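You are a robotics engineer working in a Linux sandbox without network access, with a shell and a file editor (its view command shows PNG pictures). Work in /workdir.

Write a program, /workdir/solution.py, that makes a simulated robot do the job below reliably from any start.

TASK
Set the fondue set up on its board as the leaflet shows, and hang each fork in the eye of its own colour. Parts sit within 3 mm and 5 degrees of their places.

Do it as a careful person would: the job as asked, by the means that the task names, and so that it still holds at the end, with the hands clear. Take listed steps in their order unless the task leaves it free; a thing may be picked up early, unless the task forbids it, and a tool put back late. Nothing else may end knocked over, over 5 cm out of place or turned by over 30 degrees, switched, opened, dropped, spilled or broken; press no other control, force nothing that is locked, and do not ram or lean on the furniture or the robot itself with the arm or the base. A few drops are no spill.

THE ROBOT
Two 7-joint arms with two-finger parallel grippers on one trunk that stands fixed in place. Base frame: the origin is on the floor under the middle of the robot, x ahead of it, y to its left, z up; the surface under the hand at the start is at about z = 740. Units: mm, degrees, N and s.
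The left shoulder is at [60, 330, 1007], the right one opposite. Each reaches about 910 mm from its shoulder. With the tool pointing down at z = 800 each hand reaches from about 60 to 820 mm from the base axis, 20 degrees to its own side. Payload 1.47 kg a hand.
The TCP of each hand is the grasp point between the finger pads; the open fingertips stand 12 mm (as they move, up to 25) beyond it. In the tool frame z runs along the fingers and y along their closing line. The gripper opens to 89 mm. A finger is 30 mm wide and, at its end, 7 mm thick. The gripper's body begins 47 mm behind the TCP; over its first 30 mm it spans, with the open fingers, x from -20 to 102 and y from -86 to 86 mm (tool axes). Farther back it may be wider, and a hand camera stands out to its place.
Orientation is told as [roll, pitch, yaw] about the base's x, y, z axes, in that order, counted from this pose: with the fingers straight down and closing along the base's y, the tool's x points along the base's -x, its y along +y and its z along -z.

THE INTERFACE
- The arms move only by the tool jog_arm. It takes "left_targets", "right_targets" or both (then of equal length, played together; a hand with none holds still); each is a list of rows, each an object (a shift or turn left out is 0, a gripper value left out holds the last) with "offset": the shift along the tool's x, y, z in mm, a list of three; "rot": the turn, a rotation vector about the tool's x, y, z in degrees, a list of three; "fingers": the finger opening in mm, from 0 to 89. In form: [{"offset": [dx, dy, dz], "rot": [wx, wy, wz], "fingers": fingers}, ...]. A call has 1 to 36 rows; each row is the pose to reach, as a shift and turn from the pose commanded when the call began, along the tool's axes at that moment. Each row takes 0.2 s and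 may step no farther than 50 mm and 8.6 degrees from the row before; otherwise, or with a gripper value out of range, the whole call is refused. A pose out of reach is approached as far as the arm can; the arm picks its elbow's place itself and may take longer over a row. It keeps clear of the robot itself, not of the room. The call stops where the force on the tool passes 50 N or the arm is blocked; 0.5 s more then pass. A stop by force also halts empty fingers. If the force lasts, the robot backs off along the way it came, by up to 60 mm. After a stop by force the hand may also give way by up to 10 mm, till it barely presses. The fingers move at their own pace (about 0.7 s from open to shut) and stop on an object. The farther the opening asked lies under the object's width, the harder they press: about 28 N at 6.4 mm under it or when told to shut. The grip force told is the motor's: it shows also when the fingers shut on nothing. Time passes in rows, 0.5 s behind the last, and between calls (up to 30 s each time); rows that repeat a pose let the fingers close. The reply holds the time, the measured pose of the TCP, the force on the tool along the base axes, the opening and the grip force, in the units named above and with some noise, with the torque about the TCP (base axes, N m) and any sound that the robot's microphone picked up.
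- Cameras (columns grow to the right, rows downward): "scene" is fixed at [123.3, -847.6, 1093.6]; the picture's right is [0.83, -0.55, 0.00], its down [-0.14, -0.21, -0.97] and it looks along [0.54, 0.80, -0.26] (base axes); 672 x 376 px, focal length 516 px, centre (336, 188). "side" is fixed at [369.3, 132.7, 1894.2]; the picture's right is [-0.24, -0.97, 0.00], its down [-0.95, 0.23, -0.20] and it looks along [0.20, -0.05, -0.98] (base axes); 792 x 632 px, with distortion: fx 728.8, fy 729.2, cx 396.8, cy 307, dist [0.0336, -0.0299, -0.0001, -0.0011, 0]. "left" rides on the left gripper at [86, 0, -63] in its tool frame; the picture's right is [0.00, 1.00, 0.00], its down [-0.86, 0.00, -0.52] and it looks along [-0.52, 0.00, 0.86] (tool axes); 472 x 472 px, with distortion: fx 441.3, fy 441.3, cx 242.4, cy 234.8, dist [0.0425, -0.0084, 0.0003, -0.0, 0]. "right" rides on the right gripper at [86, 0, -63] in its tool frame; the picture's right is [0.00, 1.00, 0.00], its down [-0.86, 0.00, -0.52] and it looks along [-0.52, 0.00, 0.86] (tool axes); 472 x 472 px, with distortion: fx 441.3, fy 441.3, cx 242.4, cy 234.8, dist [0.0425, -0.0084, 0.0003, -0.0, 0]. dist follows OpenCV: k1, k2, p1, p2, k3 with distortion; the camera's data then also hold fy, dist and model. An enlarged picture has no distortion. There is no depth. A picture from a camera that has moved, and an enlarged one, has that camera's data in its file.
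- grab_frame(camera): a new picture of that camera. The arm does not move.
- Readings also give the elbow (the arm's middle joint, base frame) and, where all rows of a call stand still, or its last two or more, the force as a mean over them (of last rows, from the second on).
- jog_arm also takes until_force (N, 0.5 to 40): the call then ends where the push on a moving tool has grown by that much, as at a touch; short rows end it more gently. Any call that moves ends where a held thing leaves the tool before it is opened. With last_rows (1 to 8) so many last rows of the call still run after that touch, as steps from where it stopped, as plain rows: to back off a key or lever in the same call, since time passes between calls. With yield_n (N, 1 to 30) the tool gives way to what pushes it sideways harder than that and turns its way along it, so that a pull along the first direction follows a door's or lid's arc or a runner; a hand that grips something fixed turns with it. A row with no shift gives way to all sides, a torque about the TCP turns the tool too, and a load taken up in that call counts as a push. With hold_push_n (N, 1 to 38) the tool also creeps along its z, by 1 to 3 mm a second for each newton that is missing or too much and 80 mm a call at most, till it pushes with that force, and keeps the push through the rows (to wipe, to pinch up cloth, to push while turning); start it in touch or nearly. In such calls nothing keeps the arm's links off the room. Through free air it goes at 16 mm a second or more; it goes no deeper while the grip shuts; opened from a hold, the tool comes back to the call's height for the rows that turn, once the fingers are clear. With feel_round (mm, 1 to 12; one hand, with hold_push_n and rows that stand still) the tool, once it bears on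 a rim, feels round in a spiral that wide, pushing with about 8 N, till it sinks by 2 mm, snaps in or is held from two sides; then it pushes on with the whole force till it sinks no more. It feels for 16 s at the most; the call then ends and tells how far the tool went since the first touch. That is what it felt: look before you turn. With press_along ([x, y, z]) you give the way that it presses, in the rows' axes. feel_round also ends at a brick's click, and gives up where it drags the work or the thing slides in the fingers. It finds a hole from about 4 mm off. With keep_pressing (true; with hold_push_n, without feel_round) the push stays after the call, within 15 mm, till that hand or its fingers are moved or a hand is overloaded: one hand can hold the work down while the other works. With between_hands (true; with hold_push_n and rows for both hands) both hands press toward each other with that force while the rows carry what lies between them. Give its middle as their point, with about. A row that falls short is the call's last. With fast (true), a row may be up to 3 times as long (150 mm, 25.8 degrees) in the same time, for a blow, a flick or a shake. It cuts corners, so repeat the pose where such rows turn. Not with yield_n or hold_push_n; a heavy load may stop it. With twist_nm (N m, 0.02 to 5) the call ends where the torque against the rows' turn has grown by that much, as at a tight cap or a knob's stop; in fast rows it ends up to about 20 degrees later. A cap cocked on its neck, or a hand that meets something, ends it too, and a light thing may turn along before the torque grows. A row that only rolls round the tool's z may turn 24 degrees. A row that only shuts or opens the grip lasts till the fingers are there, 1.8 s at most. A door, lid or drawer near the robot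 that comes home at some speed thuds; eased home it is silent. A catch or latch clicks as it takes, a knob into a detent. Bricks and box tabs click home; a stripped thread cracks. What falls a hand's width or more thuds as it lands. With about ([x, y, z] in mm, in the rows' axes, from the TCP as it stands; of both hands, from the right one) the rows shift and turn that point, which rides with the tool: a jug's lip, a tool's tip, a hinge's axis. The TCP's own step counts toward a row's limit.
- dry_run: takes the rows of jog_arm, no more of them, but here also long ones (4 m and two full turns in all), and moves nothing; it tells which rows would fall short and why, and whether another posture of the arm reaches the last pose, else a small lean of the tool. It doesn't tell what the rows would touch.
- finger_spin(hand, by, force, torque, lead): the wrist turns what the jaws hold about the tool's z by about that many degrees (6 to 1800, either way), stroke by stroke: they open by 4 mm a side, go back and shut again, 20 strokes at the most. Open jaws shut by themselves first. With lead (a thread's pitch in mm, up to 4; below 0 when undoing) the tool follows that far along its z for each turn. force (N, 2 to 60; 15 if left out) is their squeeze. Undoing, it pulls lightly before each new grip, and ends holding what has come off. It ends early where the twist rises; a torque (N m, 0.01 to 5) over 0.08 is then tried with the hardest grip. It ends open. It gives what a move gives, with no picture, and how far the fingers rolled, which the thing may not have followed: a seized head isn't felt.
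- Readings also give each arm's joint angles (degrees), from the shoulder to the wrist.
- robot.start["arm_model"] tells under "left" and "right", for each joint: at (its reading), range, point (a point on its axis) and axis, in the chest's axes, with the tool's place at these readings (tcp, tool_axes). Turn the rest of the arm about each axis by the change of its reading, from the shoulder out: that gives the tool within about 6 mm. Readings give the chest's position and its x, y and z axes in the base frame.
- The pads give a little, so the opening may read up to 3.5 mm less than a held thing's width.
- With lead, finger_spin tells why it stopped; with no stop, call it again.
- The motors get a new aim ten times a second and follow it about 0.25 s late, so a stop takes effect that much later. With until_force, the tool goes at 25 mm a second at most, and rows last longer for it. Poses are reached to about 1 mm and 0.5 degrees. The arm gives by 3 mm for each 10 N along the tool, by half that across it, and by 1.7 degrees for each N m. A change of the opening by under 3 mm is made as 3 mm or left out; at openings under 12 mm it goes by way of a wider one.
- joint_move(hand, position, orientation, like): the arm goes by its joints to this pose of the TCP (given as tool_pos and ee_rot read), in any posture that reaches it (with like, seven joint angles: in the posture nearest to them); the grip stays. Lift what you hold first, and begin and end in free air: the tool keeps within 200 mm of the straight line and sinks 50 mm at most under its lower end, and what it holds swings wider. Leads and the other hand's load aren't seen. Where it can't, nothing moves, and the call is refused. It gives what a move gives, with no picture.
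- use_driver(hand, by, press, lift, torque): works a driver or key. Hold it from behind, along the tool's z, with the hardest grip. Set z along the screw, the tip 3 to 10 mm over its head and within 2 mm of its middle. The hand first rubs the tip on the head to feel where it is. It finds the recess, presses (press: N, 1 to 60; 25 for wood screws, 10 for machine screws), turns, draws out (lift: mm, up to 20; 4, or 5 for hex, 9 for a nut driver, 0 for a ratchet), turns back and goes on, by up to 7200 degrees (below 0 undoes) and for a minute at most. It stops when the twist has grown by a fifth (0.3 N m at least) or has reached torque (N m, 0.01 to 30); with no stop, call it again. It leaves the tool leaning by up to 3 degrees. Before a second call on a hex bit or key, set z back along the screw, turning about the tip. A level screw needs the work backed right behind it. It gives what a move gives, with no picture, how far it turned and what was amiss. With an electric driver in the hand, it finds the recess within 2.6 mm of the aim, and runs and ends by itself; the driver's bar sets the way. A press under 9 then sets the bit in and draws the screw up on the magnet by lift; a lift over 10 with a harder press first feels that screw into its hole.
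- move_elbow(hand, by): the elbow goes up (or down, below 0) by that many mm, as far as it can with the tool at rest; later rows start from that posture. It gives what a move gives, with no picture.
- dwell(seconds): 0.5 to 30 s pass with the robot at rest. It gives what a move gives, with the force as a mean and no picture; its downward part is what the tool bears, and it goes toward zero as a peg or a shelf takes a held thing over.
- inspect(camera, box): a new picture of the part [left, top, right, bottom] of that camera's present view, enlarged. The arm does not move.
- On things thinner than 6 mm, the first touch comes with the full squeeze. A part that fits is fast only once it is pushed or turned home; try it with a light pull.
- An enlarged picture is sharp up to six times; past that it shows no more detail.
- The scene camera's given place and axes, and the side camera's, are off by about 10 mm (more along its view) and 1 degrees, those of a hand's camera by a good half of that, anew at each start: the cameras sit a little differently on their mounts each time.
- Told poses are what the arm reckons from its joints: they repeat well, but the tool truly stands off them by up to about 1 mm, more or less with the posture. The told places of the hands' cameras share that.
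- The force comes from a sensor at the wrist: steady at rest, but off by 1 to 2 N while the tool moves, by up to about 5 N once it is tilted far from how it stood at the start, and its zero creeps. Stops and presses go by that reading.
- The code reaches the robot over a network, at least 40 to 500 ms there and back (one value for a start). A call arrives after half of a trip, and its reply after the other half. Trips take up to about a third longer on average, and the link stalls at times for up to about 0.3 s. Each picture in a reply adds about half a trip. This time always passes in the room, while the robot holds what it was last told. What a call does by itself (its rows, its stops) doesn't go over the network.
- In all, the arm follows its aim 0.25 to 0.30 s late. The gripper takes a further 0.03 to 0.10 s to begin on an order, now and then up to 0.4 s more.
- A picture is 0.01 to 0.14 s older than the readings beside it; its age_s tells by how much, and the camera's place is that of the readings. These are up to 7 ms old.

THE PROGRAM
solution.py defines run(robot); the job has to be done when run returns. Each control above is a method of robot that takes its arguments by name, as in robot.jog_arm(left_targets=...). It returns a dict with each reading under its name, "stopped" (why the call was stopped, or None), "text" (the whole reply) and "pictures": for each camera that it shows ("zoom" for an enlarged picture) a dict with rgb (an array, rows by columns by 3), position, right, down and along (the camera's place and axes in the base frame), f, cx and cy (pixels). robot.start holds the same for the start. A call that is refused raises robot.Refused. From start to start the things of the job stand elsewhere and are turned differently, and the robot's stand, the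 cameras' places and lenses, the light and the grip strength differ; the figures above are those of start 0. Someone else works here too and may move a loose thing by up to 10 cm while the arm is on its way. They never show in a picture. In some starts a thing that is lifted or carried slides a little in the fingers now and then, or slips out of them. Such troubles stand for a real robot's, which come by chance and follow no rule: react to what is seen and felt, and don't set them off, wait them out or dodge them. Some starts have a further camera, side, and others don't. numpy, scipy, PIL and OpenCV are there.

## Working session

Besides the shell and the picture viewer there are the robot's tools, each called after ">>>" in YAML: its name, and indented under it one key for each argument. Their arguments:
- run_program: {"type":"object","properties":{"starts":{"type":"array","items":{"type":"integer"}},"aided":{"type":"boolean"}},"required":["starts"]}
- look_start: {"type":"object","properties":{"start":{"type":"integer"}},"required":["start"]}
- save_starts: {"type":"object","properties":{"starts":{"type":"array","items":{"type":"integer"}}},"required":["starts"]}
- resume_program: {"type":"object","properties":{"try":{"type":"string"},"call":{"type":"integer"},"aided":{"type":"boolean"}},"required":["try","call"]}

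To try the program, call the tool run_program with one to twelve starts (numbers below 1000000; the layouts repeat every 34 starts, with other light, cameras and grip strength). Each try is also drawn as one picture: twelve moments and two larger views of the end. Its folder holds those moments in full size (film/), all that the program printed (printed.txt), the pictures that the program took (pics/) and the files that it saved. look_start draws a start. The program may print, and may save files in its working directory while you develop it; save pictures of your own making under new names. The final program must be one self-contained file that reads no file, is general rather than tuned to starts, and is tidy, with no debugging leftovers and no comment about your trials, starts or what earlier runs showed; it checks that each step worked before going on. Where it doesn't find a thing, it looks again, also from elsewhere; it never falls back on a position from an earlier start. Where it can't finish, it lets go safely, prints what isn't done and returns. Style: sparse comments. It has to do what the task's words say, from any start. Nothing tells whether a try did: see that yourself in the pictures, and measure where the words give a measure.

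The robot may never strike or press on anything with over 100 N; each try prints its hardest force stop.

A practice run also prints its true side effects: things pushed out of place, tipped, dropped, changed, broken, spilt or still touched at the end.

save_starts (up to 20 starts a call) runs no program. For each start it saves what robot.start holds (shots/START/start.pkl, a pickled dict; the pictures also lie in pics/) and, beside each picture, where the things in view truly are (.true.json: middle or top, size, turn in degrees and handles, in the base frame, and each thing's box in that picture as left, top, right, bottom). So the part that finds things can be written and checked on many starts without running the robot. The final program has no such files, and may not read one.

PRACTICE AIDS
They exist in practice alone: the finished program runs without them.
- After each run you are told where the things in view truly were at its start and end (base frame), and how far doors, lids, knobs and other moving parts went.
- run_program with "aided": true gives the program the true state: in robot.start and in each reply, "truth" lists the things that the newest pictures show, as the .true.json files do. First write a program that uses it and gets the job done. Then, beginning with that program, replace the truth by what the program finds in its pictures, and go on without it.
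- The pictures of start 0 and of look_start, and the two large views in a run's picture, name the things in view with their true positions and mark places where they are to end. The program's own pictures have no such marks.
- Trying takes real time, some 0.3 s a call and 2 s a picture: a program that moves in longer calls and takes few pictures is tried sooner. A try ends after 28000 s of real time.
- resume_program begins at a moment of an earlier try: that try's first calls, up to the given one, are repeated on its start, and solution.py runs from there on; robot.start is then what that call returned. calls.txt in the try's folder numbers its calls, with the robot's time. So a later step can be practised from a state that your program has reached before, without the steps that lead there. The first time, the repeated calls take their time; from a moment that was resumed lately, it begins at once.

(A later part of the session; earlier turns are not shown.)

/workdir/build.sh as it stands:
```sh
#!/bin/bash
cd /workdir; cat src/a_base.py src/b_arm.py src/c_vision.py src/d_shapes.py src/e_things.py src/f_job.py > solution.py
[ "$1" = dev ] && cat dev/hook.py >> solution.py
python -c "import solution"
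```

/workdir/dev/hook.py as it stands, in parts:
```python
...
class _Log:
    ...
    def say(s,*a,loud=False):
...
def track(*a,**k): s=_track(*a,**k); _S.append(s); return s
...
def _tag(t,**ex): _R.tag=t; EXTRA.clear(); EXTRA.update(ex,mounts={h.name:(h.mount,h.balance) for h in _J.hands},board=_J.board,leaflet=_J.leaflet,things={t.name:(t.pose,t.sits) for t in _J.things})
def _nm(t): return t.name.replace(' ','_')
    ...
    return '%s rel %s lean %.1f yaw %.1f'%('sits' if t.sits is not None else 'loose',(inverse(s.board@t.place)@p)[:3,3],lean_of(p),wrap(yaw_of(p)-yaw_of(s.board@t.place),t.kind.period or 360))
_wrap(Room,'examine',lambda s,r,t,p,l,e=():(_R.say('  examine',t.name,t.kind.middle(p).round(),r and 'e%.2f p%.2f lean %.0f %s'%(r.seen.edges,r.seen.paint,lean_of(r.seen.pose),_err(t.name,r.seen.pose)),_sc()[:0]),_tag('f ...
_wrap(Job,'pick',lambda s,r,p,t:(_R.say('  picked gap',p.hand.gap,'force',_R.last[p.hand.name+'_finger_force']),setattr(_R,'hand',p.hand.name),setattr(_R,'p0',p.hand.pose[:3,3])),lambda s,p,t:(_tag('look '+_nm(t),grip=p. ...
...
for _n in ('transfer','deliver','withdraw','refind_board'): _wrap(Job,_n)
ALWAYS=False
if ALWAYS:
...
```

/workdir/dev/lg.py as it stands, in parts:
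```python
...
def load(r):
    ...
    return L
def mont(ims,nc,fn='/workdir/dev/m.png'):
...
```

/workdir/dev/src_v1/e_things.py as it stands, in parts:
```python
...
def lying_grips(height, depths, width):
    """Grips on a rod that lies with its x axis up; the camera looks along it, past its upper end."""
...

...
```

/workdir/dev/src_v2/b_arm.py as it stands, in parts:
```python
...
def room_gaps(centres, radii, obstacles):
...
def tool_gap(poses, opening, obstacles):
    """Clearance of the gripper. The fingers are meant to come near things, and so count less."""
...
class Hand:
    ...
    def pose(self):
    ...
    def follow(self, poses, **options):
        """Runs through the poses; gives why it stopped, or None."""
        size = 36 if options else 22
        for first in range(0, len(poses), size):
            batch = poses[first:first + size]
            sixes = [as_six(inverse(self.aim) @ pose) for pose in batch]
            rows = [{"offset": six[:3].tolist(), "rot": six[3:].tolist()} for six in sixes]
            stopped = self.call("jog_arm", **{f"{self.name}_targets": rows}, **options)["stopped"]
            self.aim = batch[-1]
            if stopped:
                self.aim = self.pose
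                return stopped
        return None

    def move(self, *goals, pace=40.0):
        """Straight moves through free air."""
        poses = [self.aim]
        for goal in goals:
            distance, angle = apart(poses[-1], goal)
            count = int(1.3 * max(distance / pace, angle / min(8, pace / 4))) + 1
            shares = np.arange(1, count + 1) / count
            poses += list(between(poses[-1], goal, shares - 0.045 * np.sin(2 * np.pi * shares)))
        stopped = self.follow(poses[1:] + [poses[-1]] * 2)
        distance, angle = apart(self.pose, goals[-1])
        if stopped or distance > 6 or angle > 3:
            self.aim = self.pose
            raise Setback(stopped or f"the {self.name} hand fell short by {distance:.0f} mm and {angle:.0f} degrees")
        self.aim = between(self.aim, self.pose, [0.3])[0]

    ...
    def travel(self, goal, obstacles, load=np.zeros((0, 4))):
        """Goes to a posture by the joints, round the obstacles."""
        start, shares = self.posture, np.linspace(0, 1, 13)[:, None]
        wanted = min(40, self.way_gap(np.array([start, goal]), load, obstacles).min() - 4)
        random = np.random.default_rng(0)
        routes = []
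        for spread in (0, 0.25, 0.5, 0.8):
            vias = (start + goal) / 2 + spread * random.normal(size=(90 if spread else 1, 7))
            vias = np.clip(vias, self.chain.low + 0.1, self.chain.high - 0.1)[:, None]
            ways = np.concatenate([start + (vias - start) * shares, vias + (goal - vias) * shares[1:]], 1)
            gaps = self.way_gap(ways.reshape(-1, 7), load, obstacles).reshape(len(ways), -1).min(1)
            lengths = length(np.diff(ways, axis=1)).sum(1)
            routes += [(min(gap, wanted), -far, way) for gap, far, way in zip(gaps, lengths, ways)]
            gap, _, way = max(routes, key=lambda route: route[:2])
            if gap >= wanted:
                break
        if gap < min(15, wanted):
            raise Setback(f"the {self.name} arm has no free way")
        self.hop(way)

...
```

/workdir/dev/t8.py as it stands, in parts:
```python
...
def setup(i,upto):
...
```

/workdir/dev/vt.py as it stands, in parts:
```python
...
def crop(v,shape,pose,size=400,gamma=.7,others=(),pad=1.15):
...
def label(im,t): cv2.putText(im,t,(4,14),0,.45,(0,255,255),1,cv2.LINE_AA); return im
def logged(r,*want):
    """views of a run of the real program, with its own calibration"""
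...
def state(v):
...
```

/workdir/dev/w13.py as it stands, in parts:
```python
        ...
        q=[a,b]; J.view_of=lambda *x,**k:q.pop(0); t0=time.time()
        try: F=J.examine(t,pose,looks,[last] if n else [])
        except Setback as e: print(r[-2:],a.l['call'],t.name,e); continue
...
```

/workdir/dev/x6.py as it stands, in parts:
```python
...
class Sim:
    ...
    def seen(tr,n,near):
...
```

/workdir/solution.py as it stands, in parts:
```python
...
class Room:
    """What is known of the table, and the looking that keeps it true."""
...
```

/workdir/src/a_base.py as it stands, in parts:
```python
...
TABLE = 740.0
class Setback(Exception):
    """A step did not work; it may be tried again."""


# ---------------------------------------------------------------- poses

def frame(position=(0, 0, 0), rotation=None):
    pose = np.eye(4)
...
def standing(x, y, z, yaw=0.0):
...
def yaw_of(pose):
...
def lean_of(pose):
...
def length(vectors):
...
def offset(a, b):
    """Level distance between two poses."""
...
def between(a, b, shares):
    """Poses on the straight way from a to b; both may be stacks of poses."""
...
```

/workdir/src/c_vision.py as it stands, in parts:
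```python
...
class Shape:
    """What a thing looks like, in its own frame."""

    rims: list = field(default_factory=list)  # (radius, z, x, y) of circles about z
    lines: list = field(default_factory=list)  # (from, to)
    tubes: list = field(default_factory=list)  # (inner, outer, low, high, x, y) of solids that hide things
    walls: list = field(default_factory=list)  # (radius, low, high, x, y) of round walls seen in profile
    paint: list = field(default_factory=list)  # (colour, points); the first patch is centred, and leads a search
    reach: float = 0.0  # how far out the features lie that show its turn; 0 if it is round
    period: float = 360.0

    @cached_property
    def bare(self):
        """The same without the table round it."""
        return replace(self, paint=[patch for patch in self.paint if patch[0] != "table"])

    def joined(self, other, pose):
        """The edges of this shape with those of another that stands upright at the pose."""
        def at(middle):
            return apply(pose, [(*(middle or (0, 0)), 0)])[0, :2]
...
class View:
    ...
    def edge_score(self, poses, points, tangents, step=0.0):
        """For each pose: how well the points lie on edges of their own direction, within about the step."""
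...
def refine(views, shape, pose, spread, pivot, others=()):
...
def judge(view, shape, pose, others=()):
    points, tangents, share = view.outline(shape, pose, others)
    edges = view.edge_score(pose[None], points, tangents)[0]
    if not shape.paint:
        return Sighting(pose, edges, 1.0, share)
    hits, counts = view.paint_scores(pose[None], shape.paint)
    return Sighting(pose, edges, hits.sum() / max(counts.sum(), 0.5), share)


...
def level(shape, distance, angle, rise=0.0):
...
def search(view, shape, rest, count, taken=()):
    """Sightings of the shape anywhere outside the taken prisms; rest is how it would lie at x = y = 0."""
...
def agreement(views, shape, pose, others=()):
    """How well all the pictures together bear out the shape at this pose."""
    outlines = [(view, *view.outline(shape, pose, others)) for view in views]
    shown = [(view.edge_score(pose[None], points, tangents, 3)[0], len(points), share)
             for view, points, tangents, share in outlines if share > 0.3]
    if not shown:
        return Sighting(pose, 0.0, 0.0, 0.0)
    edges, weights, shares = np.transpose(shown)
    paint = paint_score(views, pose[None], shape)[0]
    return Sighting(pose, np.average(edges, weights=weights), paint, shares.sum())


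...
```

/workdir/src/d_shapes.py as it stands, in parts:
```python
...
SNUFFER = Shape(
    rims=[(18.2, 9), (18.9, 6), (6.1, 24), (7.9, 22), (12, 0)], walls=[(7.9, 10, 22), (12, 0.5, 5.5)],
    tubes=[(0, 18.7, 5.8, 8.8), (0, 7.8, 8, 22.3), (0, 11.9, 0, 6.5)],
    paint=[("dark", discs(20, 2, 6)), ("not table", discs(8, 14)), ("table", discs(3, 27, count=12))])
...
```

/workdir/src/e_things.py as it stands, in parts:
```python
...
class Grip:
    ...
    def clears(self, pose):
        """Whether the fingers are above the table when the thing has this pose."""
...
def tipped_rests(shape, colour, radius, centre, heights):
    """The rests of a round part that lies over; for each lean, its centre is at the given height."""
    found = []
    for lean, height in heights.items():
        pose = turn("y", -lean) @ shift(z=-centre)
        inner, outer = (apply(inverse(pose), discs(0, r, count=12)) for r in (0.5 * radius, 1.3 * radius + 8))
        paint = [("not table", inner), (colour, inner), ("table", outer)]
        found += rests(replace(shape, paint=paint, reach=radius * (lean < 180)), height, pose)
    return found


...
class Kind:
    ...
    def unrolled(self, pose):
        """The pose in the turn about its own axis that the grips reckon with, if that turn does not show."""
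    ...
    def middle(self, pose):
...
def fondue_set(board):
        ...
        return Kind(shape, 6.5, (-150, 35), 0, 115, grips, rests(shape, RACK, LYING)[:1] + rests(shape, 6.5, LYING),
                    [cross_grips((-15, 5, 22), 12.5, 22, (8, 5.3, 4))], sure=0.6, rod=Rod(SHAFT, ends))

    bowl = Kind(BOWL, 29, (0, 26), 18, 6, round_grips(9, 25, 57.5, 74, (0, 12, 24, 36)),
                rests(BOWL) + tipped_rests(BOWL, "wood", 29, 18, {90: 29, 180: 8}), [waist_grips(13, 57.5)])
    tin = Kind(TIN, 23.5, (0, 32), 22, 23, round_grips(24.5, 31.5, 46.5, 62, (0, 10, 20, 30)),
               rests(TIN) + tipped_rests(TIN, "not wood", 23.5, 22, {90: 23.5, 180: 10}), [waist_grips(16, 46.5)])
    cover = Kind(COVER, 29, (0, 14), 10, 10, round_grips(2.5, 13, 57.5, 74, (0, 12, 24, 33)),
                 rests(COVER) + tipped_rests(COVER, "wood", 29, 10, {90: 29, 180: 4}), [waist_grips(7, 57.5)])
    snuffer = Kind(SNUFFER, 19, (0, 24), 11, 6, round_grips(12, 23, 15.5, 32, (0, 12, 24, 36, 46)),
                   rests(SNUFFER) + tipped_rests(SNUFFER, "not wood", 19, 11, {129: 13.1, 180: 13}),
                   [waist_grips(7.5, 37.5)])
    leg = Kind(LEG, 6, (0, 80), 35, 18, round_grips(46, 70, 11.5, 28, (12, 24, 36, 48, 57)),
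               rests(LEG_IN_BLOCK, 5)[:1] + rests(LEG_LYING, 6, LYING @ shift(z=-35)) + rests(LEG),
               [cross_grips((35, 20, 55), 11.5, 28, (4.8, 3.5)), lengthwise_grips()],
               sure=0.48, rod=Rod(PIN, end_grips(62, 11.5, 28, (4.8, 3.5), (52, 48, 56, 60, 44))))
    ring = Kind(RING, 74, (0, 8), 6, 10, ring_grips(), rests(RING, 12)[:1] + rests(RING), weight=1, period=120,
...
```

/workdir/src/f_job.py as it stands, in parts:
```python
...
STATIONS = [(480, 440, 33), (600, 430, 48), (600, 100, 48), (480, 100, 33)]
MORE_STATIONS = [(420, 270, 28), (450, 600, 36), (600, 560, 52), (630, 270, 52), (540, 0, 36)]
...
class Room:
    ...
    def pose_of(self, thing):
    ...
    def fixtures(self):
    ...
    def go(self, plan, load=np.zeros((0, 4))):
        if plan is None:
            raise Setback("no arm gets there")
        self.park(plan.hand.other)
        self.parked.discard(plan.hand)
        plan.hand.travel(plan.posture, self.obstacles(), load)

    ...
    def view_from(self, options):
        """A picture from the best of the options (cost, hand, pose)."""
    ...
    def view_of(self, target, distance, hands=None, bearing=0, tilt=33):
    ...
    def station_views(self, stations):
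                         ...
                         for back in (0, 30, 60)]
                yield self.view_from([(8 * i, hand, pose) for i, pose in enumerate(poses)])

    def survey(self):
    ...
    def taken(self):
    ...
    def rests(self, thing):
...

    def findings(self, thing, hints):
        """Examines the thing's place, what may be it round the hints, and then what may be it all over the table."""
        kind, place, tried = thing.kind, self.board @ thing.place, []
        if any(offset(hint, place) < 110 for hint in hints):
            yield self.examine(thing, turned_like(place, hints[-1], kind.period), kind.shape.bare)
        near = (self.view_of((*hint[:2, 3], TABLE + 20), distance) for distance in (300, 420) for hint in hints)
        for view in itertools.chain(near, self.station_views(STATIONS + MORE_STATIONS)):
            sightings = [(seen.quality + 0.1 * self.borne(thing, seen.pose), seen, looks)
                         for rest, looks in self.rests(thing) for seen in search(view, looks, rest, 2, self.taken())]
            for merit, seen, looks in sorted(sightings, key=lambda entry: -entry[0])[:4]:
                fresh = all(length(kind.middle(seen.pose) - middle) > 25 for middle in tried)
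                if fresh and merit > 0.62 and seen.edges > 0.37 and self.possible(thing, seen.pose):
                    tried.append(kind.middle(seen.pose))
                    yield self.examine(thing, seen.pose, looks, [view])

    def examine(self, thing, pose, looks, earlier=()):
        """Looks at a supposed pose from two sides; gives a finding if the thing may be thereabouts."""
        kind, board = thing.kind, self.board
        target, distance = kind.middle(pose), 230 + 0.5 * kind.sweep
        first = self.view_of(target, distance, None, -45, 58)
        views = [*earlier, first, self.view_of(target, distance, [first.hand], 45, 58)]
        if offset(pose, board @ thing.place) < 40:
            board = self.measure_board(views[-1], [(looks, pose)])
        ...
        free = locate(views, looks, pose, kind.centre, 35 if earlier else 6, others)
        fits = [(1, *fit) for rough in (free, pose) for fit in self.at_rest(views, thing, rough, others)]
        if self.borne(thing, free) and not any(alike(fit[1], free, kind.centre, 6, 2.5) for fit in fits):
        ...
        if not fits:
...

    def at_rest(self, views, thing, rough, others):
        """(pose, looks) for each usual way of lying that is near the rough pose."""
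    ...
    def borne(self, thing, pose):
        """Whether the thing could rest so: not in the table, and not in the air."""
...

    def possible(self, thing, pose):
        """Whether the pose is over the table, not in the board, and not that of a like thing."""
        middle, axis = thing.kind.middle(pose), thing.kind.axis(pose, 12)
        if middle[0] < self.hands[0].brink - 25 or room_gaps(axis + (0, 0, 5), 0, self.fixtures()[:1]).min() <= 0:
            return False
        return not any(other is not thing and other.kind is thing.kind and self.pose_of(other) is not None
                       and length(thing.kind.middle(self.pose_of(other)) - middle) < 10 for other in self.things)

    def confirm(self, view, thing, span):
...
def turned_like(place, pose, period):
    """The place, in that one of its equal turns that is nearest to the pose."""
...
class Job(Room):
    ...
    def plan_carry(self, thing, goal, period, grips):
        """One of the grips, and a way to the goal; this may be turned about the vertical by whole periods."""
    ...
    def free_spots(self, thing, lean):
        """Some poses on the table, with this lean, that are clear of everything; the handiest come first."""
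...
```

```bash
cd /workdir; sed -i 's/\[waist_grips(7, 57.5)\]/[waist_grips(5.5, 57.5)]/' src/e_things.py; python - <<'EOF'
p='dev/hook.py'; s=open(p).read()
s=s.replace("ALWAYS=False","""PRESET=0; UPTO=99
_fs=fondue_set
def fondue_set(b):
    T=_fs(b)
    for t in T[:PRESET]: t.sits=t.place
    return T[:UPTO]
_id=Room.identify
def _idn(s,v):
    keep=s.things; pre=[t for t in keep if t.sits is not None]
    for t in pre: t.pose=s.board@t.sits
    _id(s,v)
Room.identify=_idn
ALWAYS=False""")
open(p,'w').write(s)
EOF
./build.sh dev; sed -i 's/^PRESET=0/PRESET=3/' solution.py; sed -n 176,190p runs/018_start58/calls.txt | cut -c1-160; cd dev; OMP_NUM_THREADS=1 python t10.py '(24,)' 0 | tail -2
```

```text
176 286.3 s jog_arm
177 287.8 s jog_arm
178 288.9 s jog_arm
179 291.4 s jog_arm
180 293.5 s joint_move
181 294.8 s jog_arm
182 296.0 s jog_arm
183 296.0 s grab_frame
184 297.3 s joint_move
185 298.4 s jog_arm
186 298.5 s grab_frame
187 300.0 s joint_move
188 301.2 s jog_arm
189 301.2 s grab_frame
190 304.0 s joint_move
24 burner cover [ 395. -253.] 90>20 l tool -20>50 m20 4s
24 burner cover [ 379. -238.] 180>180 l tool 0>0 m30 | 180>180 l tool 0>0 m30 | 180>180 l tool 0>0 m30 | 180>180 l tool 0>0 m30 18s
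```

```bash
cd /workdir/dev; cat > x11.py <<'EOF'
from t8 import *
J,t=setup(24,'burner cover'); k=t.kind
t.pose=k.unrolled(standing(530,330,0,20)@k.rests[4][0]); print(t.pose)
G=k.lying_grips[0]; ok=[g for g in G if g.clears(t.pose)]
tl=lambda P:round(np.sign(P[2,0]+1e-9)*(180-lean_of(P)))
print(sorted({tl(t.pose@g.pose) for g in ok}))
print([g[:3,3] for g in J.free_spots(t,90)])
EOF
OMP_NUM_THREADS=1 python x11.py
```

```text
[[ -1.   0.  -0. 530.]
 [ -0.   1.  -0. 330.]
 [  0.  -0.  -1. 754.]
 [  0.   0.   0.   1.]]
[-170, -160, -150, -140, -130, -120, -110, -100, -90, -80, -70, -60, -50, -40, -30, -20, -10, 0, 10, 20, 30, 40, 50, 60, 70, 80, 90, 100, 110, 120, 130, 140, 150, 160, 170, 180]
[array([520., 360., 769.]), array([490., 390., 769.]), array([430., 390., 769.]), array([400., 390., 769.]), array([460., 480., 769.]), array([400., 480., 769.]), array([430., 540., 769.]), array([ 490., -510.,  769.])]
```

>>> resume_program:
  try: "runs/018_start58"
  call: 182
  aided: true

```text
start 58: the program ran to its end; ended at 3049 s after 1830 calls; force stops 0; side effects: none; picture: runs/019_start58/film.png
truly, at the start (base frame, mm): fondue board middle [590.0, -5.0, 812.0], turned -89.0 degrees; stove leg middle [705.0, -243.0, 785.0], turned -84.0 degrees; stove leg middle [709.0, -283.0, 785.0], turned -84.0 degrees; stove leg middle [713.0, -323.0, 785.0], turned -84.0 degrees; burner bowl middle [413.0, 81.0, 753.0], turned 56.0 degrees; fuel tin middle [408.0, -65.0, 756.0], turned 85.0 degrees; burner cover middle [404.0, -174.0, 747.0], turned 38.0 degrees; burner snuffer middle [777.0, -478.0, 752.0], turned 157.0 degrees; stove ring middle [420.0, 231.0, 756.0], turned -93.0 degrees; fondue pot middle [618.0, 493.0, 775.0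], turned -131.0 degrees; splash guard middle [642.0, 249.0, 753.0], turned -84.0 degrees; red fondue fork middle [554.0, -346.0, 761.0], turned -99.0 degrees; yellow fondue fork middle [569.0, -246.0, 761.0], turned -99.0 degrees; green fondue fork middle [543.0, -414.0, 761.0], turned -99.0 degrees; blue fondue fork middle [559.0, -313.0, 761.0], turned -99.0 degrees; white fondue fork middle [564.0, -279.0, 761.0], turned -99.0 degrees
truly, at the end (base frame, mm): fondue board middle [591.0, -6.0, 812.0], turned -88.0 degrees; stove leg middle [705.0, -243.0, 785.0], turned -84.0 degrees; stove leg middle [709.0, -283.0, 785.0], turned -84.0 degrees; stove leg middle [713.0, -323.0, 785.0], turned -84.0 degrees; burner bowl middle [589.0, 55.0, 773.0], turned 62.0 degrees; fuel tin middle [591.0, 55.0, 780.0], turned 108.0 degrees; burner cover middle [591.0, 55.0, 793.0], turned 67.0 degrees; burner snuffer middle [570.0, -511.0, 752.0], turned -86.0 degrees; stove ring middle [420.0, 231.0, 756.0], turned -93.0 degrees; fondue pot middle [618.0, 493.0, 775.0], turned -131.0 degrees; splash guard middle [642.0, 249.0, 753.0], turned -84.0 degrees; red fondue fork middle [554.0, -346.0, 761.0], turned -99.0 degrees; yellow fondue fork middle [569.0, -246.0, 761.0], turned -99.0 degrees; green fondue fork middle [543.0, -414.0, 761.0], turned -99.0 degrees; blue fondue fork middle [559.0, -313.0, 761.0], turned -99.0 degrees; white fondue fork middle [564.0, -279.0, 761.0], turned -99.0 degrees
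[102]   found snuffer loose rel [569.6  95.8 -34. ] lean 129.0 yaw -87.2 err[-9.2 -0.6 31. ] 
[119]   set down snuffer [ 580.  -510.   769.9] lean 129
[346]   found snuffer loose rel [173.3 218.1  -1.6] lean 141.5 yaw -94.5 err[239.  397.   65.4] 
[346]   SETBACK find snuffer in transfer: no hand can take it to its place 
[387]   SETBACK find snuffer in find: the left hand fell short by 62 mm and 3 degre 
[525]   found snuffer loose rel [173.1 218.   -1.4] lean 128.3 yaw -93.4 err[238.9 397.2  65.6] 
[525]   SETBACK find snuffer in transfer: no hand can take it to its place 
[782]   found snuffer loose rel [172.8 218.5  -1.7] lean 129.4 yaw -92.5 err[239.4 397.5  65.3] 
[782]   SETBACK find snuffer in transfer: no hand can take it to its place 
[997]   found snuffer loose rel [172.9 217.5  -1.7] lean 128.2 yaw -91.3 err[238.4 397.3  65.3] 
[997]   SETBACK find snuffer in transfer: no hand can take it to its place 
[1079]   found snuffer loose rel [172.6 216.9  -0.1] lean 124.4 yaw -91.9 err[237.7 397.7  66.9] 
[1086]   SETBACK look snuffer in confirm: it is not as it was 0.37/0.93
[1360]   found snuffer loose rel [173.7 217.5  -2.8] lean 139.1 yaw -99.6 err[238.4 396.6  64.2] 
[1360]   SETBACK find snuffer in transfer: no hand can take it to its place 
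[1404]   SETBACK find snuffer in find: the left hand fell short by 62 mm and 3 degre 
[1496]   found snuffer loose rel [173.1 219.4  -2.9] lean 132.1 yaw -81.5 err[240.2 397.2  64.1] 
[1496]   SETBACK find snuffer in transfer: no hand can take it to its place 
[1509]   found snuffer loose rel [172.7 216.3   0.3] lean 123.9 yaw -90.1 err[237.1 397.5  67.3] 
[1516]   SETBACK look snuffer in confirm: it is not as it was 0.38/0.93
[1538]   found snuffer loose rel [172.2 216.1   1. ] lean 122.6 yaw -91.1 err[237.  398.1  68. ] 
[1549]   SETBACK look snuffer in pick: the fingers met something 8 mm short of it 
[1815]   found snuffer loose rel [173.1 220.5   0.5] lean 123.7 yaw -87.9 err[241.4 397.2  67.5] 
[1815]   SETBACK find snuffer in transfer: no hand can take it to its place 
[1827]   found snuffer loose rel [173.2 223.3  -3.5] lean 127.0 yaw -96.4 err[244.1 397.1  63.5] 
[1827]   SETBACK find snuffer in transfer: no hand can take it to its place 
The snuffer is not in place: no hand can take it to its place
Not done: snuffer, leg 1, leg 2, leg 3, stove ring, pot, splash guard, green fork, yellow fork, blue fork, red fork, white fork, purple fork
rss 489 time 3049
```

```bash
cd /workdir; sed -n 1,48p runs/019_start58/out.txt | cut -c1-170; cd dev; cat > x12.py <<'EOF'
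from w1 import *
V=[v for v in logged('/workdir/runs/019_start58','look','find','examine','after') if 100<v.l['call']<140]
for v in V: print(v.l['call'],v.tag,[(x['centre'],x['tilt']) for x in v.l['truth'] if 'snuffer' in x['name']])
mont([label((v.rgb[...,::-1]*255).astype(np.uint8),'%d %s'%(v.l['call'],v.tag)) for v in V[1:7]],3)
EOF
OMP_NUM_THREADS=1 python x12.py
```

```text
[27 326s] board found [ 588.8 -101.7  740. ] -88.9 err[-2.9  3.3  0. ] 0.85/1.00 0.75/1.00
[42 351s] mount right [ 4.5 -1.1  3.2 -0.1 -0.2  0.5] err[-1.2 -0.1  0. ] 0.79/1.00 0.78/1.00 0.70/1.00 0.76/1.00 0.77/0.97
[60 378s] mount left [ 3.1 -3.4 -3.3  0.   0.1  0.8] err[-1.  0.  0.] 0.79/1.00 0.73/1.00 0.67/1.00 0.83/1.00 0.76/0.95
[92 438s] brink [np.float64(324.0), np.float64(324.0)] leaflet [786.8  19. ] missing ['snuffer'] 
[102 458s]   examine snuffer [ 699. -511.  753.] e0.78 p0.74 lean 129 err[-9.2 -0.6 31. ] 
[102 458s]   found snuffer loose rel [569.6  95.8 -34. ] lean 129.0 yaw -87.2 err[-9.2 -0.6 31. ] 
[102 458s] snuffer right tilt 11 margin 30
[107 471s]   confirm 0.40/0.86 err[-9.7 -0.1 31. ]
[109 473s]   confirm 0.45/0.88 err[-10.2  -0.3  31. ]
[112 479s]   picked gap 37.4 force 20.7
[119 500s]   set down snuffer [ 580.  -510.   769.9] lean 129
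[131 519s]   examine snuffer [ 571. -510.  753.] None 
[144 541s]   examine snuffer [ 498. -233.  773.] None 
[159 565s]   examine snuffer [586. -52. 773.] None 
[169 581s]   examine snuffer [ 818. -114.  773.] e0.67 p0.93 lean 142 err[239.  397.   65.4] 
[177 593s]   examine snuffer [ 540. -129.  773.] None 
[189 613s]   examine snuffer [632. -54. 773.] None 
[199 630s]   examine snuffer [683. -77. 753.] None 
[217 659s]   examine snuffer [ 729. -333.  753.] None 
[227 675s]   examine snuffer [ 585. -391.  773.] None 
[241 699s]   examine snuffer [ 656. -117.  773.] None 
[249 710s]   examine snuffer [ 568. -179.  753.] None 
[274 734s]   examine snuffer [423. 280. 753.] None 
[294 768s]   examine snuffer [556. 111. 773.] None 
[312 784s]   examine snuffer [409. 201. 753.] None 
[325 804s]   examine snuffer [712. 757. 753.] None 
[340 829s]   examine snuffer [816. 749. 773.] None 
[346 839s]   found snuffer loose rel [173.3 218.1  -1.6] lean 141.5 yaw -94.5 err[239.  397.   65.4] 
[346 839s]   SETBACK find snuffer in transfer: no hand can take it to its place 
[354 864s]   examine snuffer [589.  57. 805.] None 
[378 896s]   examine snuffer [ 714. -228.  773.] None 
[387 904s]   SETBACK find snuffer in find: the left hand fell short by 62 mm and 3 degre 
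[403 928s]   examine snuffer [ 716. -228.  773.] None 
[416 950s]   examine snuffer [ 695. -322.  753.] None 
[428 970s]   examine snuffer [531. -42. 773.] None 
[437 986s]   examine snuffer [652.  58. 773.] None 
[449 1006s]   examine snuffer [ 571. -511.  753.] None 
[464 1031s]   examine snuffer [589. -53. 773.] None 
[474 1046s]   examine snuffer [ 544. -131.  773.] None 
[485 1064s]   examine snuffer [635. -59. 773.] None 
[495 1079s]   examine snuffer [686. -77. 753.] None 
[513 1111s]   examine snuffer [ 729. -334.  753.] None 
[525 1129s]   examine snuffer [ 813. -111.  773.] e0.77 p0.65 lean 128 err[238.9 397.2  65.6] 
[525 1129s]   found snuffer loose rel [173.1 218.   -1.4] lean 128.3 yaw -93.4 err[238.9 397.2  65.6] 
[525 1129s]   SETBACK find snuffer in transfer: no hand can take it to its place 
[539 1162s]   examine snuffer [ 721. -229.  773.] None 
[573 1194s]   examine snuffer [ 602. -167.  773.] None 
[593 1217s]   examine snuffer [ 721. -304.  773.] None 
102 examine snuffer [([700.0, -511.0, 753.0], 129)]
107 look snuffer [([700.0, -511.0, 753.0], 129)]
109 look snuffer [([700.0, -511.0, 753.0], 129)]
123 find snuffer [([570.0, -511.0, 752.0], 128)]
127 examine snuffer [([570.0, -511.0, 752.0], 128)]
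131 examine snuffer [([570.0, -511.0, 752.0], 128)]
134 find snuffer [([570.0, -511.0, 752.0], 128)]
137 find snuffer [([570.0, -511.0, 752.0], 128)]
```

View /workdir/dev/m.png

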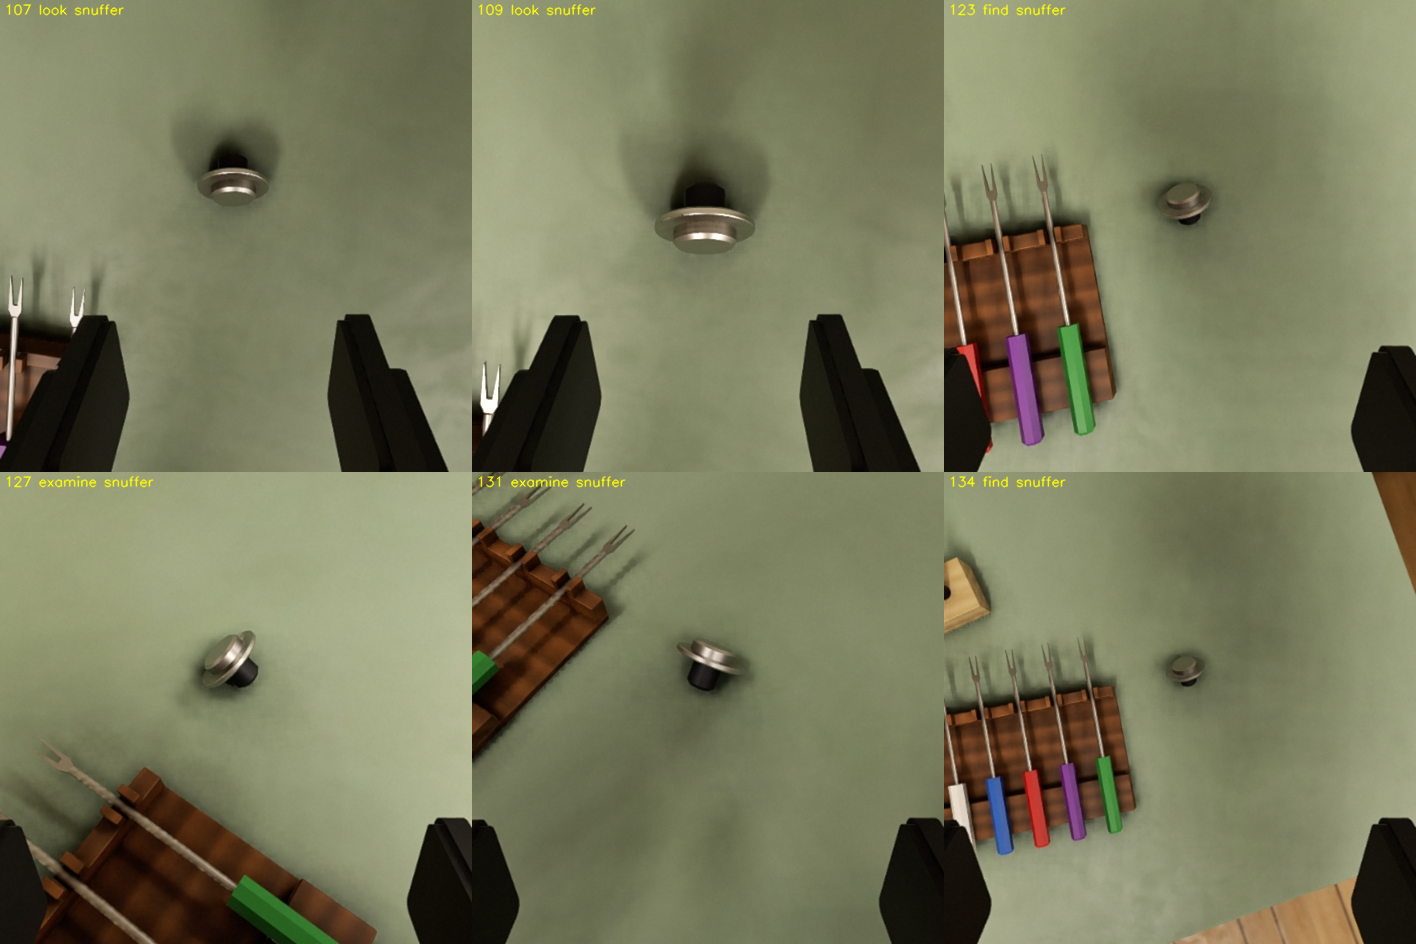

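```bash
cd /workdir/dev; cat > x13.py <<'EOF'
from w1 import *
V={v.l['call']:v for v in logged('/workdir/runs/019_start58','look','find','examine','after') if 90<v.l['call']<140}
J,T=state(V[127]); t=T['snuffer']; k=t.kind; rest,looks=k.rests[2]; ims=[]
for calls,at,yaw in (((109,107),(699,-511),183),((127,131,123),(571,-511),0)):
    vs=[V[c] for c in calls]; P=standing(*at,0,yaw)@rest
    P=track(vs[0],looks,P,level(looks,4,12),level(looks,2,2)).pose
    P=refine(vs,looks,P,level(looks,2,4),frame(k.middle(P))); print(k.middle(P),yaw_of(P),[judge(v,looks,P).edges for v in vs],agreement(vs,looks.bare,P))
    ims+=[crop(v,looks,P,480,.7,(),1.3) for v in vs]
mont(ims,3)
EOF
OMP_NUM_THREADS=1 python x13.py
```

```text
[ 698.33 -510.74  753.1 ] -177.02637134080797 [np.float64(0.4507413368923557), np.float64(0.43756008673056496)] Sighting(pose=array([[   0.63,    0.05,    0.78,  689.79],
       [   0.03,   -1.  ,    0.04, -511.19],
       [   0.78,    0.  ,   -0.63,  760.02],
       [   0.  ,    0.  ,    0.  ,    1.  ]]), edges=np.float64(0.48882076567317634), paint=np.float64(0.7811274528503418), share=np.float64(2.0))
[ 571.03 -509.92  753.1 ] -2.341676125424432 [np.float64(0.5019817743191873), np.float64(0.44981336780169445), np.float64(0.43775872236163416)] Sighting(pose=array([[  -0.63,    0.04,   -0.78,  579.57],
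       [   0.03,    1.  ,    0.03, -510.27],
       [   0.78,    0.  ,   -0.63,  760.02],
       [   0.  ,    0.  ,    0.  ,    1.  ]]), edges=np.float64(0.49415538603343917), paint=np.float64(0.7460239678621292), share=np.float64(3.0))
```

View /workdir/dev/m.png

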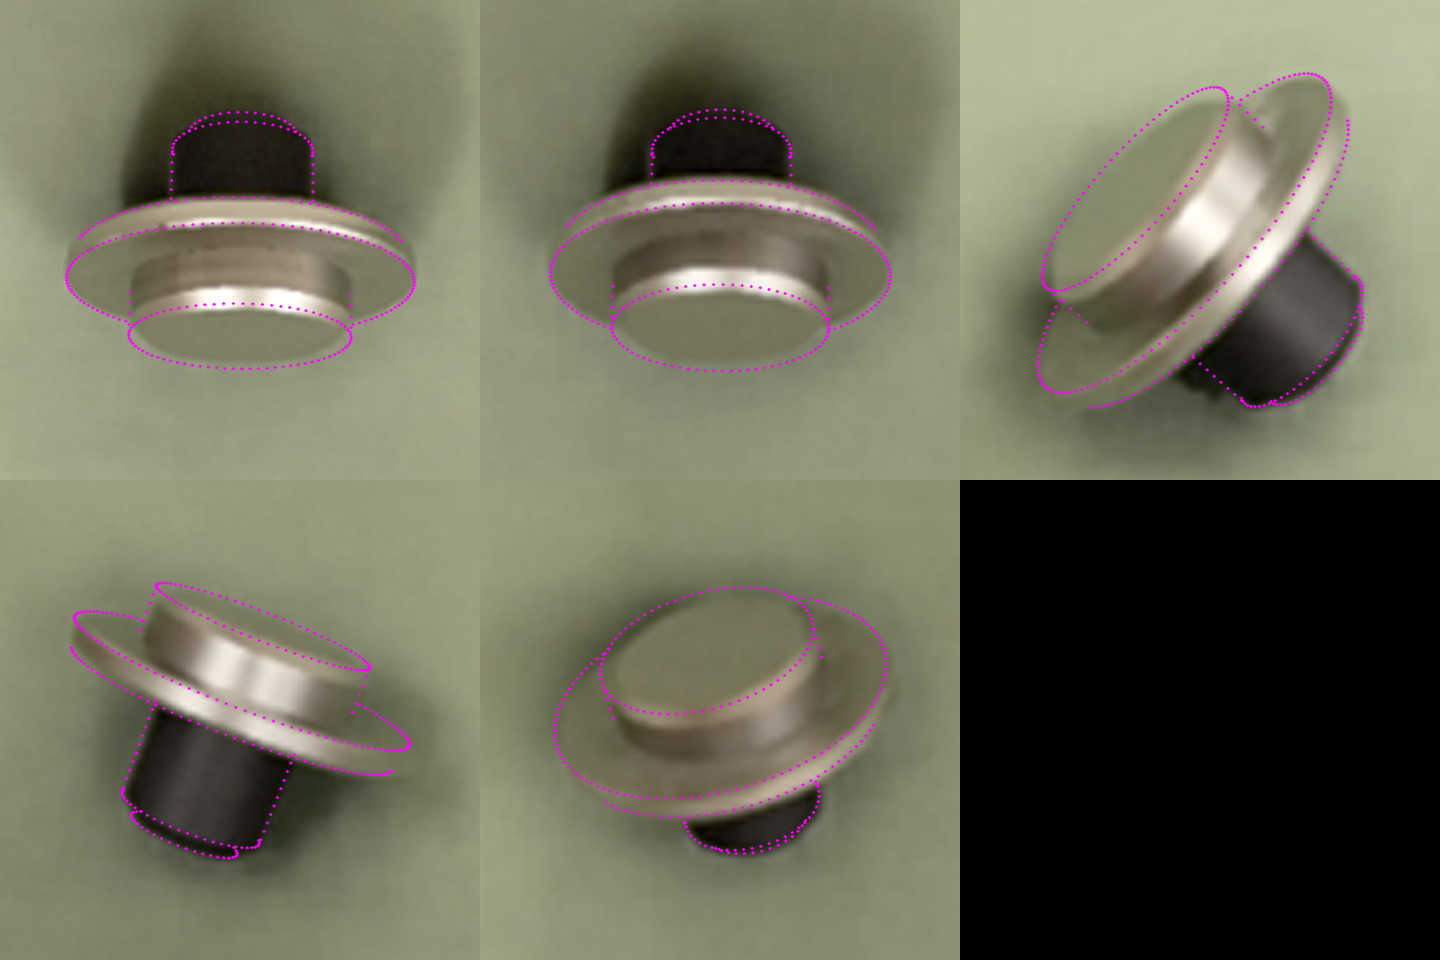

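```bash
cd /workdir; python - <<'EOF'
def rep(a,b,n=1):
    global s
    assert s.count(a)>=1,a
    s=s.replace(a,b)
p='src/c_vision.py'; s=open(p).read()
rep('''    period: float = 360.0
''','''    period: float = 360.0
    contrast: float = 1.0  # the share of its edges that can be expected to show
''')
rep("    edges = view.edge_score(pose[None], points, tangents)[0]\n","    edges = view.edge_score(pose[None], points, tangents)[0] / shape.contrast\n")
rep("np.average(edges, weights=weights), paint","np.average(edges, weights=weights) / shape.contrast, paint")
open(p,'w').write(s)
p='src/d_shapes.py'; s=open(p).read()
rep("(7.9, 22), (12, 0)], walls=[(7.9, 10, 22), (12, 0.5, 5.5)],","(7.9, 22), (12, 1.4)], walls=[(7.9, 10, 22), (12, 1.5, 5.5)],")
rep("(0, 11.9, 0, 6.5)]","(0, 11.9, 1.3, 6.5)]")
open(p,'w').write(s)
p='src/e_things.py'; s=open(p).read()
rep('''    """The rests of a round part that lies over; for each lean, its centre is at the given height."""''','''    """The rests of a round part that lies over, from its centre's height at each lean. Its sides mirror the table."""''')
rep("reach=radius * (lean < 180)), height, pose)","reach=radius * (lean < 180), contrast=0.72), height, pose)")
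open(p,'w').write(s)
p='src/f_job.py'; s=open(p).read()
a=s.index('    def findings('); b=s.index('        kind, board = thing.kind, self.board\n        target, distance')
s=s[:a]+'''    def findings(self, thing, hints):
        """Examines the thing's place, what may be it round the hints, and then what may be it all over the table."""
        kind, place, tried = thing.kind, self.board @ thing.place, []
        if any(offset(hint, place) < 110 for hint in hints):
            yield self.examine(thing, [(turned_like(place, hints[-1], kind.period), kind.shape.bare)])
        near = (self.view_of((*hint[:2, 3], TABLE + 20), distance) for distance in (300, 420) for hint in hints)
        for view in itertools.chain(near, self.station_views(STATIONS + MORE_STATIONS)):
            sightings = [(seen.quality + 0.1 * self.borne(thing, seen.pose), seen.pose, looks)
                         for rest, looks in self.rests(thing) for seen in search(view, looks, rest, 2, self.taken())
                         if seen.edges > 0.37 and self.possible(thing, seen.pose)]
            guesses = [guess for merit, *guess in sorted(sightings, key=lambda entry: -entry[0]) if merit > 0.64]
            for middle in [kind.middle(pose) for pose, _ in guesses[:4]]:
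                if all(length(middle - other) > 30 for other in tried):
                    tried.append(middle)
                    here = [guess for guess in guesses if length(kind.middle(guess[0]) - middle) <= 30]
                    with suppress(OutOfReach):
                        yield self.examine(thing, here, [view])

    def examine(self, thing, guesses, earlier=()):
        """Looks from two sides at guesses (pose, looks) for one spot; gives a finding if the thing may be there."""
        pose, looks = guesses[0]
'''+s[b:]
rep("fits = [(1, *fit) for rough in (free, pose) for fit in self.at_rest(views, thing, rough, others)]","""roughs = [free] + [guess[0] for guess in guesses]
        fits = [(1, *fit) for rough in roughs for fit in self.at_rest(views, thing, rough, others)]""")
a=s.index('    def possible(self'); b=s.index('        return not any(other is not thing and other.kind')
s=s[:a]+'''    def possible(self, thing, pose):
        """Whether the pose is over the table, and not that of a like thing, a fixture or a picture on the leaflet."""
        kind, (board, _, *others) = thing.kind, self.fixtures()
        middle, axis = kind.middle(pose), kind.axis(pose, 12)
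        if (middle[0] < self.hands[0].brink - 25 or room_gaps(axis + (0, 0, 5), 0, [board]).min() <= 0
                or room_gaps(middle[None], min(9, kind.radius - 6), others)[0] <= 0):
            return False
'''+s[b:]
rep("length(thing.kind.middle(self.pose_of(other)) - middle)","length(kind.middle(self.pose_of(other)) - middle)")
rep("other.kind is thing.kind and","other.kind is kind and")
open(p,'w').write(s)
EOF
sed -n 560,572p runs/019_start58/calls.txt; ls runs/019_start58; cd dev; cat > x14.py <<'EOF'
from w1 import *
L=pickle.load(open('/workdir/runs/019_start58/log.pkl','rb'))
for l in L:
    if 375<l['call']<400: r=l['read']; print(l['call'],l['tag'],l['hand'],r['left_tool_pos'],r['left_ee_rot'],r['left_joint angles'],l['extra'].get('pose',np.eye(4))[:3,3])
EOF
python x14.py
```

```text
560 927.5 s grab_frame
561 931.3 s joint_move
562 932.4 s jog_arm
563 932.5 s grab_frame
564 936.9 s joint_move
565 938.3 s joint_move
566 941.0 s joint_move
567 943.0 s joint_move
568 944.1 s jog_arm
569 944.2 s grab_frame
570 946.4 s joint_move
571 948.5 s joint_move
572 949.6 s jog_arm
calls.txt
film
film.png
log.pkl
out.txt
pics
printed.txt
solution.py
378 examine snuffer left [592.9, -237.2, 869.7] [0.3, 57.9, -175.2] [-86.0, -98.0, 85.9, 65.4, 58.0, 45.3, 51.0] [ 721.3  -222.71  780.02]
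392 find snuffer left [380.7, -215.0, 959.2] [0.1, 32.9, 120.4] [22.1, 17.2, 38.5, 114.4, -25.5, 20.5, 18.1] [0. 0. 0.]
395 find snuffer left [742.0, -74.3, 958.7] [0.1, 32.9, 149.3] [28.4, 46.0, 3.6, 64.7, -3.6, 36.4, 1.7] [0. 0. 0.]
398 examine snuffer left [708.4, -131.1, 894.5] [-0.1, 44.9, 94.6] [20.7, 60.1, 14.2, 51.9, 34.6, 49.3, -78.5] [ 723.17 -223.21  780.02]
```

```bash
cd /workdir; python - <<'EOF'
def rep(a,b,n=1):
    global s
    assert s.count(a)>=1,a
    s=s.replace(a,b)
p='src/a_base.py'; s=open(p).read()
rep('''    """A step did not work; it may be tried again."""
''','''    """A step did not work; it may be tried again."""


class OutOfReach(Setback):
    """An arm does not get where it should; it has not touched anything."""
''')
open(p,'w').write(s)
p='src/b_arm.py'; s=open(p).read()
rep('''        if stopped or distance > 6 or angle > 3:
            self.aim = self.pose
            raise Setback(stopped or f"the {self.name} hand fell short by {distance:.0f} mm and {angle:.0f} degrees")
''','''        if stopped:
            raise Setback(stopped)
        if distance > 6 or angle > 3:
            self.aim = self.pose
            raise OutOfReach(f"the {self.name} hand fell short by {distance:.0f} mm and {angle:.0f} degrees")
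''')
rep('raise Setback(f"the {self.name} arm has no free way")','raise OutOfReach(f"the {self.name} arm has no free way")')
open(p,'w').write(s)
p='src/f_job.py'; s=open(p).read()
rep('raise Setback("no arm gets there")','raise OutOfReach("no arm gets there")')
rep('''                yield self.view_from([(8 * i, hand, pose) for i, pose in enumerate(poses)])
''','''                with suppress(OutOfReach):
                    yield self.view_from([(8 * i, hand, pose) for i, pose in enumerate(poses)])

    def views_round(self, hints):
        for distance, hint in itertools.product((300, 420), hints):
            with suppress(OutOfReach):
                yield self.view_of((*hint[:2, 3], TABLE + 20), distance)
''')
rep('''        near = (self.view_of((*hint[:2, 3], TABLE + 20), distance) for distance in (300, 420) for hint in hints)
        for view in itertools.chain(near, self''','''        for view in itertools.chain(self.views_round(hints), self''')
open(p,'w').write(s)
p='dev/hook.py'; s=open(p).read()
rep("lambda s,r,t,p,l,e=():(_R.say('  examine',t.name,t.kind.middle(p).round()","lambda s,r,t,g,e=():(_R.say('  examine',t.name,len(g),t.kind.middle(g[0][0]).round()")
rep("lambda s,t,p,l,e=():_tag('examine '+_nm(t),pose=p,","lambda s,t,g,e=():_tag('examine '+_nm(t),pose=g[0][0],")
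open(p,'w').write(s)
p='dev/w13.py'; s=open(p).read()
rep("J.examine(t,pose,looks,","J.examine(t,[(pose,looks)],")
open(p,'w').write(s)
EOF
./build.sh dev; sed -i 's/^PRESET=0; UPTO=99/PRESET=3; UPTO=99/' solution.py; cd dev; cat >> x11.py <<'EOF'
for goal in J.free_spots(t,90)[:3]:
    import t8
    och=choose
    def ch(options,steps,opening,obs):
        keys=np.array([o[3] for o in options]); legs=[between(keys[:, i], keys[:, i + 1], np.arange(1, n + 1) / n) for i, n in enumerate(steps)]
        paths=np.concatenate([keys[:,:1]]+legs,1); g=tool_gap(paths,opening,obs); i=g.min(1).argmax(); print(len(options),tl(keys[i,2]),tl(keys[i,6]),g[i].round())
        return och(options,steps,opening,obs)
    J.plan_carry.__func__.__globals__['choose']=ch
    print(J.plan_carry(t,goal,90,G)); J.plan_carry.__func__.__globals__['choose']=och
EOF
OMP_NUM_THREADS=1 python x11.py | tail -6 | cut -c1-200
```

```text
       [  0.,   0.,   0.,   1.]])], array([[ -0.,  -0.,   1., 490.],
       [  0.,  -1.,  -0., 390.],
       [  1.,   0.,   0., 769.],
       [  0.,   0.,   0.,   1.]])), posture=array([-0., -0.,  0.,  3., -1., -1.,  0.]), margin=np.float64(2.3444278226456015), score=np.float64(-19.039321988865787))
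1860 -30 60 [221. 158.  96.  67.  39.  16.  46.  80. 140. 143. 150. 160. 136. 136. 136. 139. 164. 166. 129.  93.  57.  20.  37.  54. 142. 230.]
None
```

>>> resume_program:
  try: "runs/018_start58"
  call: 182
  aided: true

```text
start 58: the program ran to its end; ended at 2599 s after 1472 calls; force stops 0; side effects: none; picture: runs/020_start58/film.png
truly, at the start (base frame, mm): fondue board middle [590.0, -5.0, 812.0], turned -89.0 degrees; stove leg middle [705.0, -243.0, 785.0], turned -84.0 degrees; stove leg middle [709.0, -283.0, 785.0], turned -84.0 degrees; stove leg middle [713.0, -323.0, 785.0], turned -84.0 degrees; burner bowl middle [413.0, 81.0, 753.0], turned 56.0 degrees; fuel tin middle [408.0, -65.0, 756.0], turned 85.0 degrees; burner cover middle [404.0, -174.0, 747.0], turned 38.0 degrees; burner snuffer middle [777.0, -478.0, 752.0], turned 157.0 degrees; stove ring middle [420.0, 231.0, 756.0], turned -93.0 degrees; fondue pot middle [618.0, 493.0, 775.0], turned -131.0 degrees; splash guard middle [642.0, 249.0, 753.0], turned -84.0 degrees; red fondue fork middle [554.0, -346.0, 761.0], turned -99.0 degrees; yellow fondue fork middle [569.0, -246.0, 761.0], turned -99.0 degrees; green fondue fork middle [543.0, -414.0, 761.0], turned -99.0 degrees; blue fondue fork middle [559.0, -313.0, 761.0], turned -99.0 degrees; white fondue fork middle [564.0, -279.0, 761.0], turned -99.0 degrees
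truly, at the end (base frame, mm): fondue board middle [591.0, -5.0, 812.0], turned -89.0 degrees; stove leg middle [705.0, -243.0, 785.0], turned -84.0 degrees; stove leg middle [709.0, -283.0, 785.0], turned -84.0 degrees; stove leg middle [713.0, -323.0, 785.0], turned -84.0 degrees; burner bowl middle [589.0, 56.0, 773.0], turned 61.0 degrees; fuel tin middle [590.0, 56.0, 780.0], turned 107.0 degrees; burner cover middle [590.0, 56.0, 793.0], turned 67.0 degrees; burner snuffer middle [571.0, -511.0, 752.0], turned -84.0 degrees; stove ring middle [420.0, 231.0, 756.0], turned -93.0 degrees; fondue pot middle [618.0, 493.0, 775.0], turned -131.0 degrees; splash guard middle [642.0, 249.0, 753.0], turned -84.0 degrees; red fondue fork middle [554.0, -346.0, 761.0], turned -99.0 degrees; yellow fondue fork middle [569.0, -246.0, 761.0], turned -99.0 degrees; green fondue fork middle [543.0, -414.0, 761.0], turned -99.0 degrees; blue fondue fork middle [559.0, -313.0, 761.0], turned -99.0 degrees; white fondue fork middle [564.0, -279.0, 761.0], turned -99.0 degrees
 580.  -510.   769.9] lean 129
[139]   found snuffer loose rel [ 433.9 -110.6  -14.2] lean 112.1 yaw 174.4 err[-87.9 132.9  52.8] 
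[145]   SETBACK look snuffer in confirm: it is not as it was 0.32/0.83
[168]   found snuffer loose rel [ 434.3 -100.6  -16.2] lean 110.2 yaw 174.5 err[-77.9 132.5  50.8] 
[174]   SETBACK look snuffer in confirm: it is not as it was 0.31/0.90
[197]   found snuffer loose rel [ 434.8 -101.2  -13.4] lean 109.1 yaw 176.3 err[-78.5 132.1  53.6] 
[203]   SETBACK look snuffer in confirm: it is not as it was 0.32/0.90
[238]   found snuffer loose rel [278.2 -63.8 -34.1] lean 117.9 yaw 174.6 err[-42.7 289.1  32.9] 
[238]   SETBACK find snuffer in transfer: no hand can take it to its place 
[514]   found snuffer loose rel [125.9  -0.7  93.7] lean 174.4 yaw 89.5 err[ 18.7 442.  160.7] 
[514]   SETBACK find snuffer in transfer: no hand can take it to its place 
[754]   found snuffer loose rel [127.1   1.7  93.4] lean 172.5 yaw 89.8 err[ 21.1 440.9 160.4] 
[754]   SETBACK find snuffer in transfer: no hand can take it to its place 
[775]   found snuffer loose rel [126.8   2.5  92.2] lean 170.9 yaw 86.3 err[ 21.9 441.2 159.2] 
[775]   SETBACK find snuffer in transfer: no hand can take it to its place 
[1018]   found snuffer loose rel [127.7   2.5  92.2] lean 174.8 yaw 89.2 err[ 21.9 440.3 159.2] 
[1018]   SETBACK find snuffer in transfer: no hand can take it to its place 
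[1063]   found snuffer loose rel [144.8  33.1  92.5] lean 175.6 yaw 89.4 err[ 52.7 423.5 159.5] 
[1063]   SETBACK find snuffer in transfer: no hand can take it to its place 
[1332]   found snuffer loose rel [274.8 -77.8 -35.8] lean 117.3 yaw 174.7 err[-56.9 292.3  31.2] 
[1332]   SETBACK find snuffer in transfer: no hand can take it to its place 
[1369]   found snuffer loose rel [127.7   0.8  95.1] lean 161.6 yaw 145.3 err[ 20.2 440.3 162.1] 
[1369]   SETBACK find snuffer in transfer: no hand can take it to its place 
[1436]   found snuffer loose rel [180.4  33.5  93.2] lean 176.0 yaw 89.4 err[ 53.4 387.9 160.2] 
[1436]   SETBACK find snuffer in transfer: no hand can take it to its place 
[1469]   found snuffer loose rel [181.7 -28.7  92.3] lean 177.1 yaw 89.4 err[ -8.7 385.9 159.3] 
[1469]   SETBACK find snuffer in transfer: no hand can take it to its place 
The snuffer is not in place: no hand can take it to its place
Not done: snuffer, leg 1, leg 2, leg 3, stove ring, pot, splash guard, green fork, yellow fork, blue fork, red fork, white fork, purple fork
rss 498 time 2599
```

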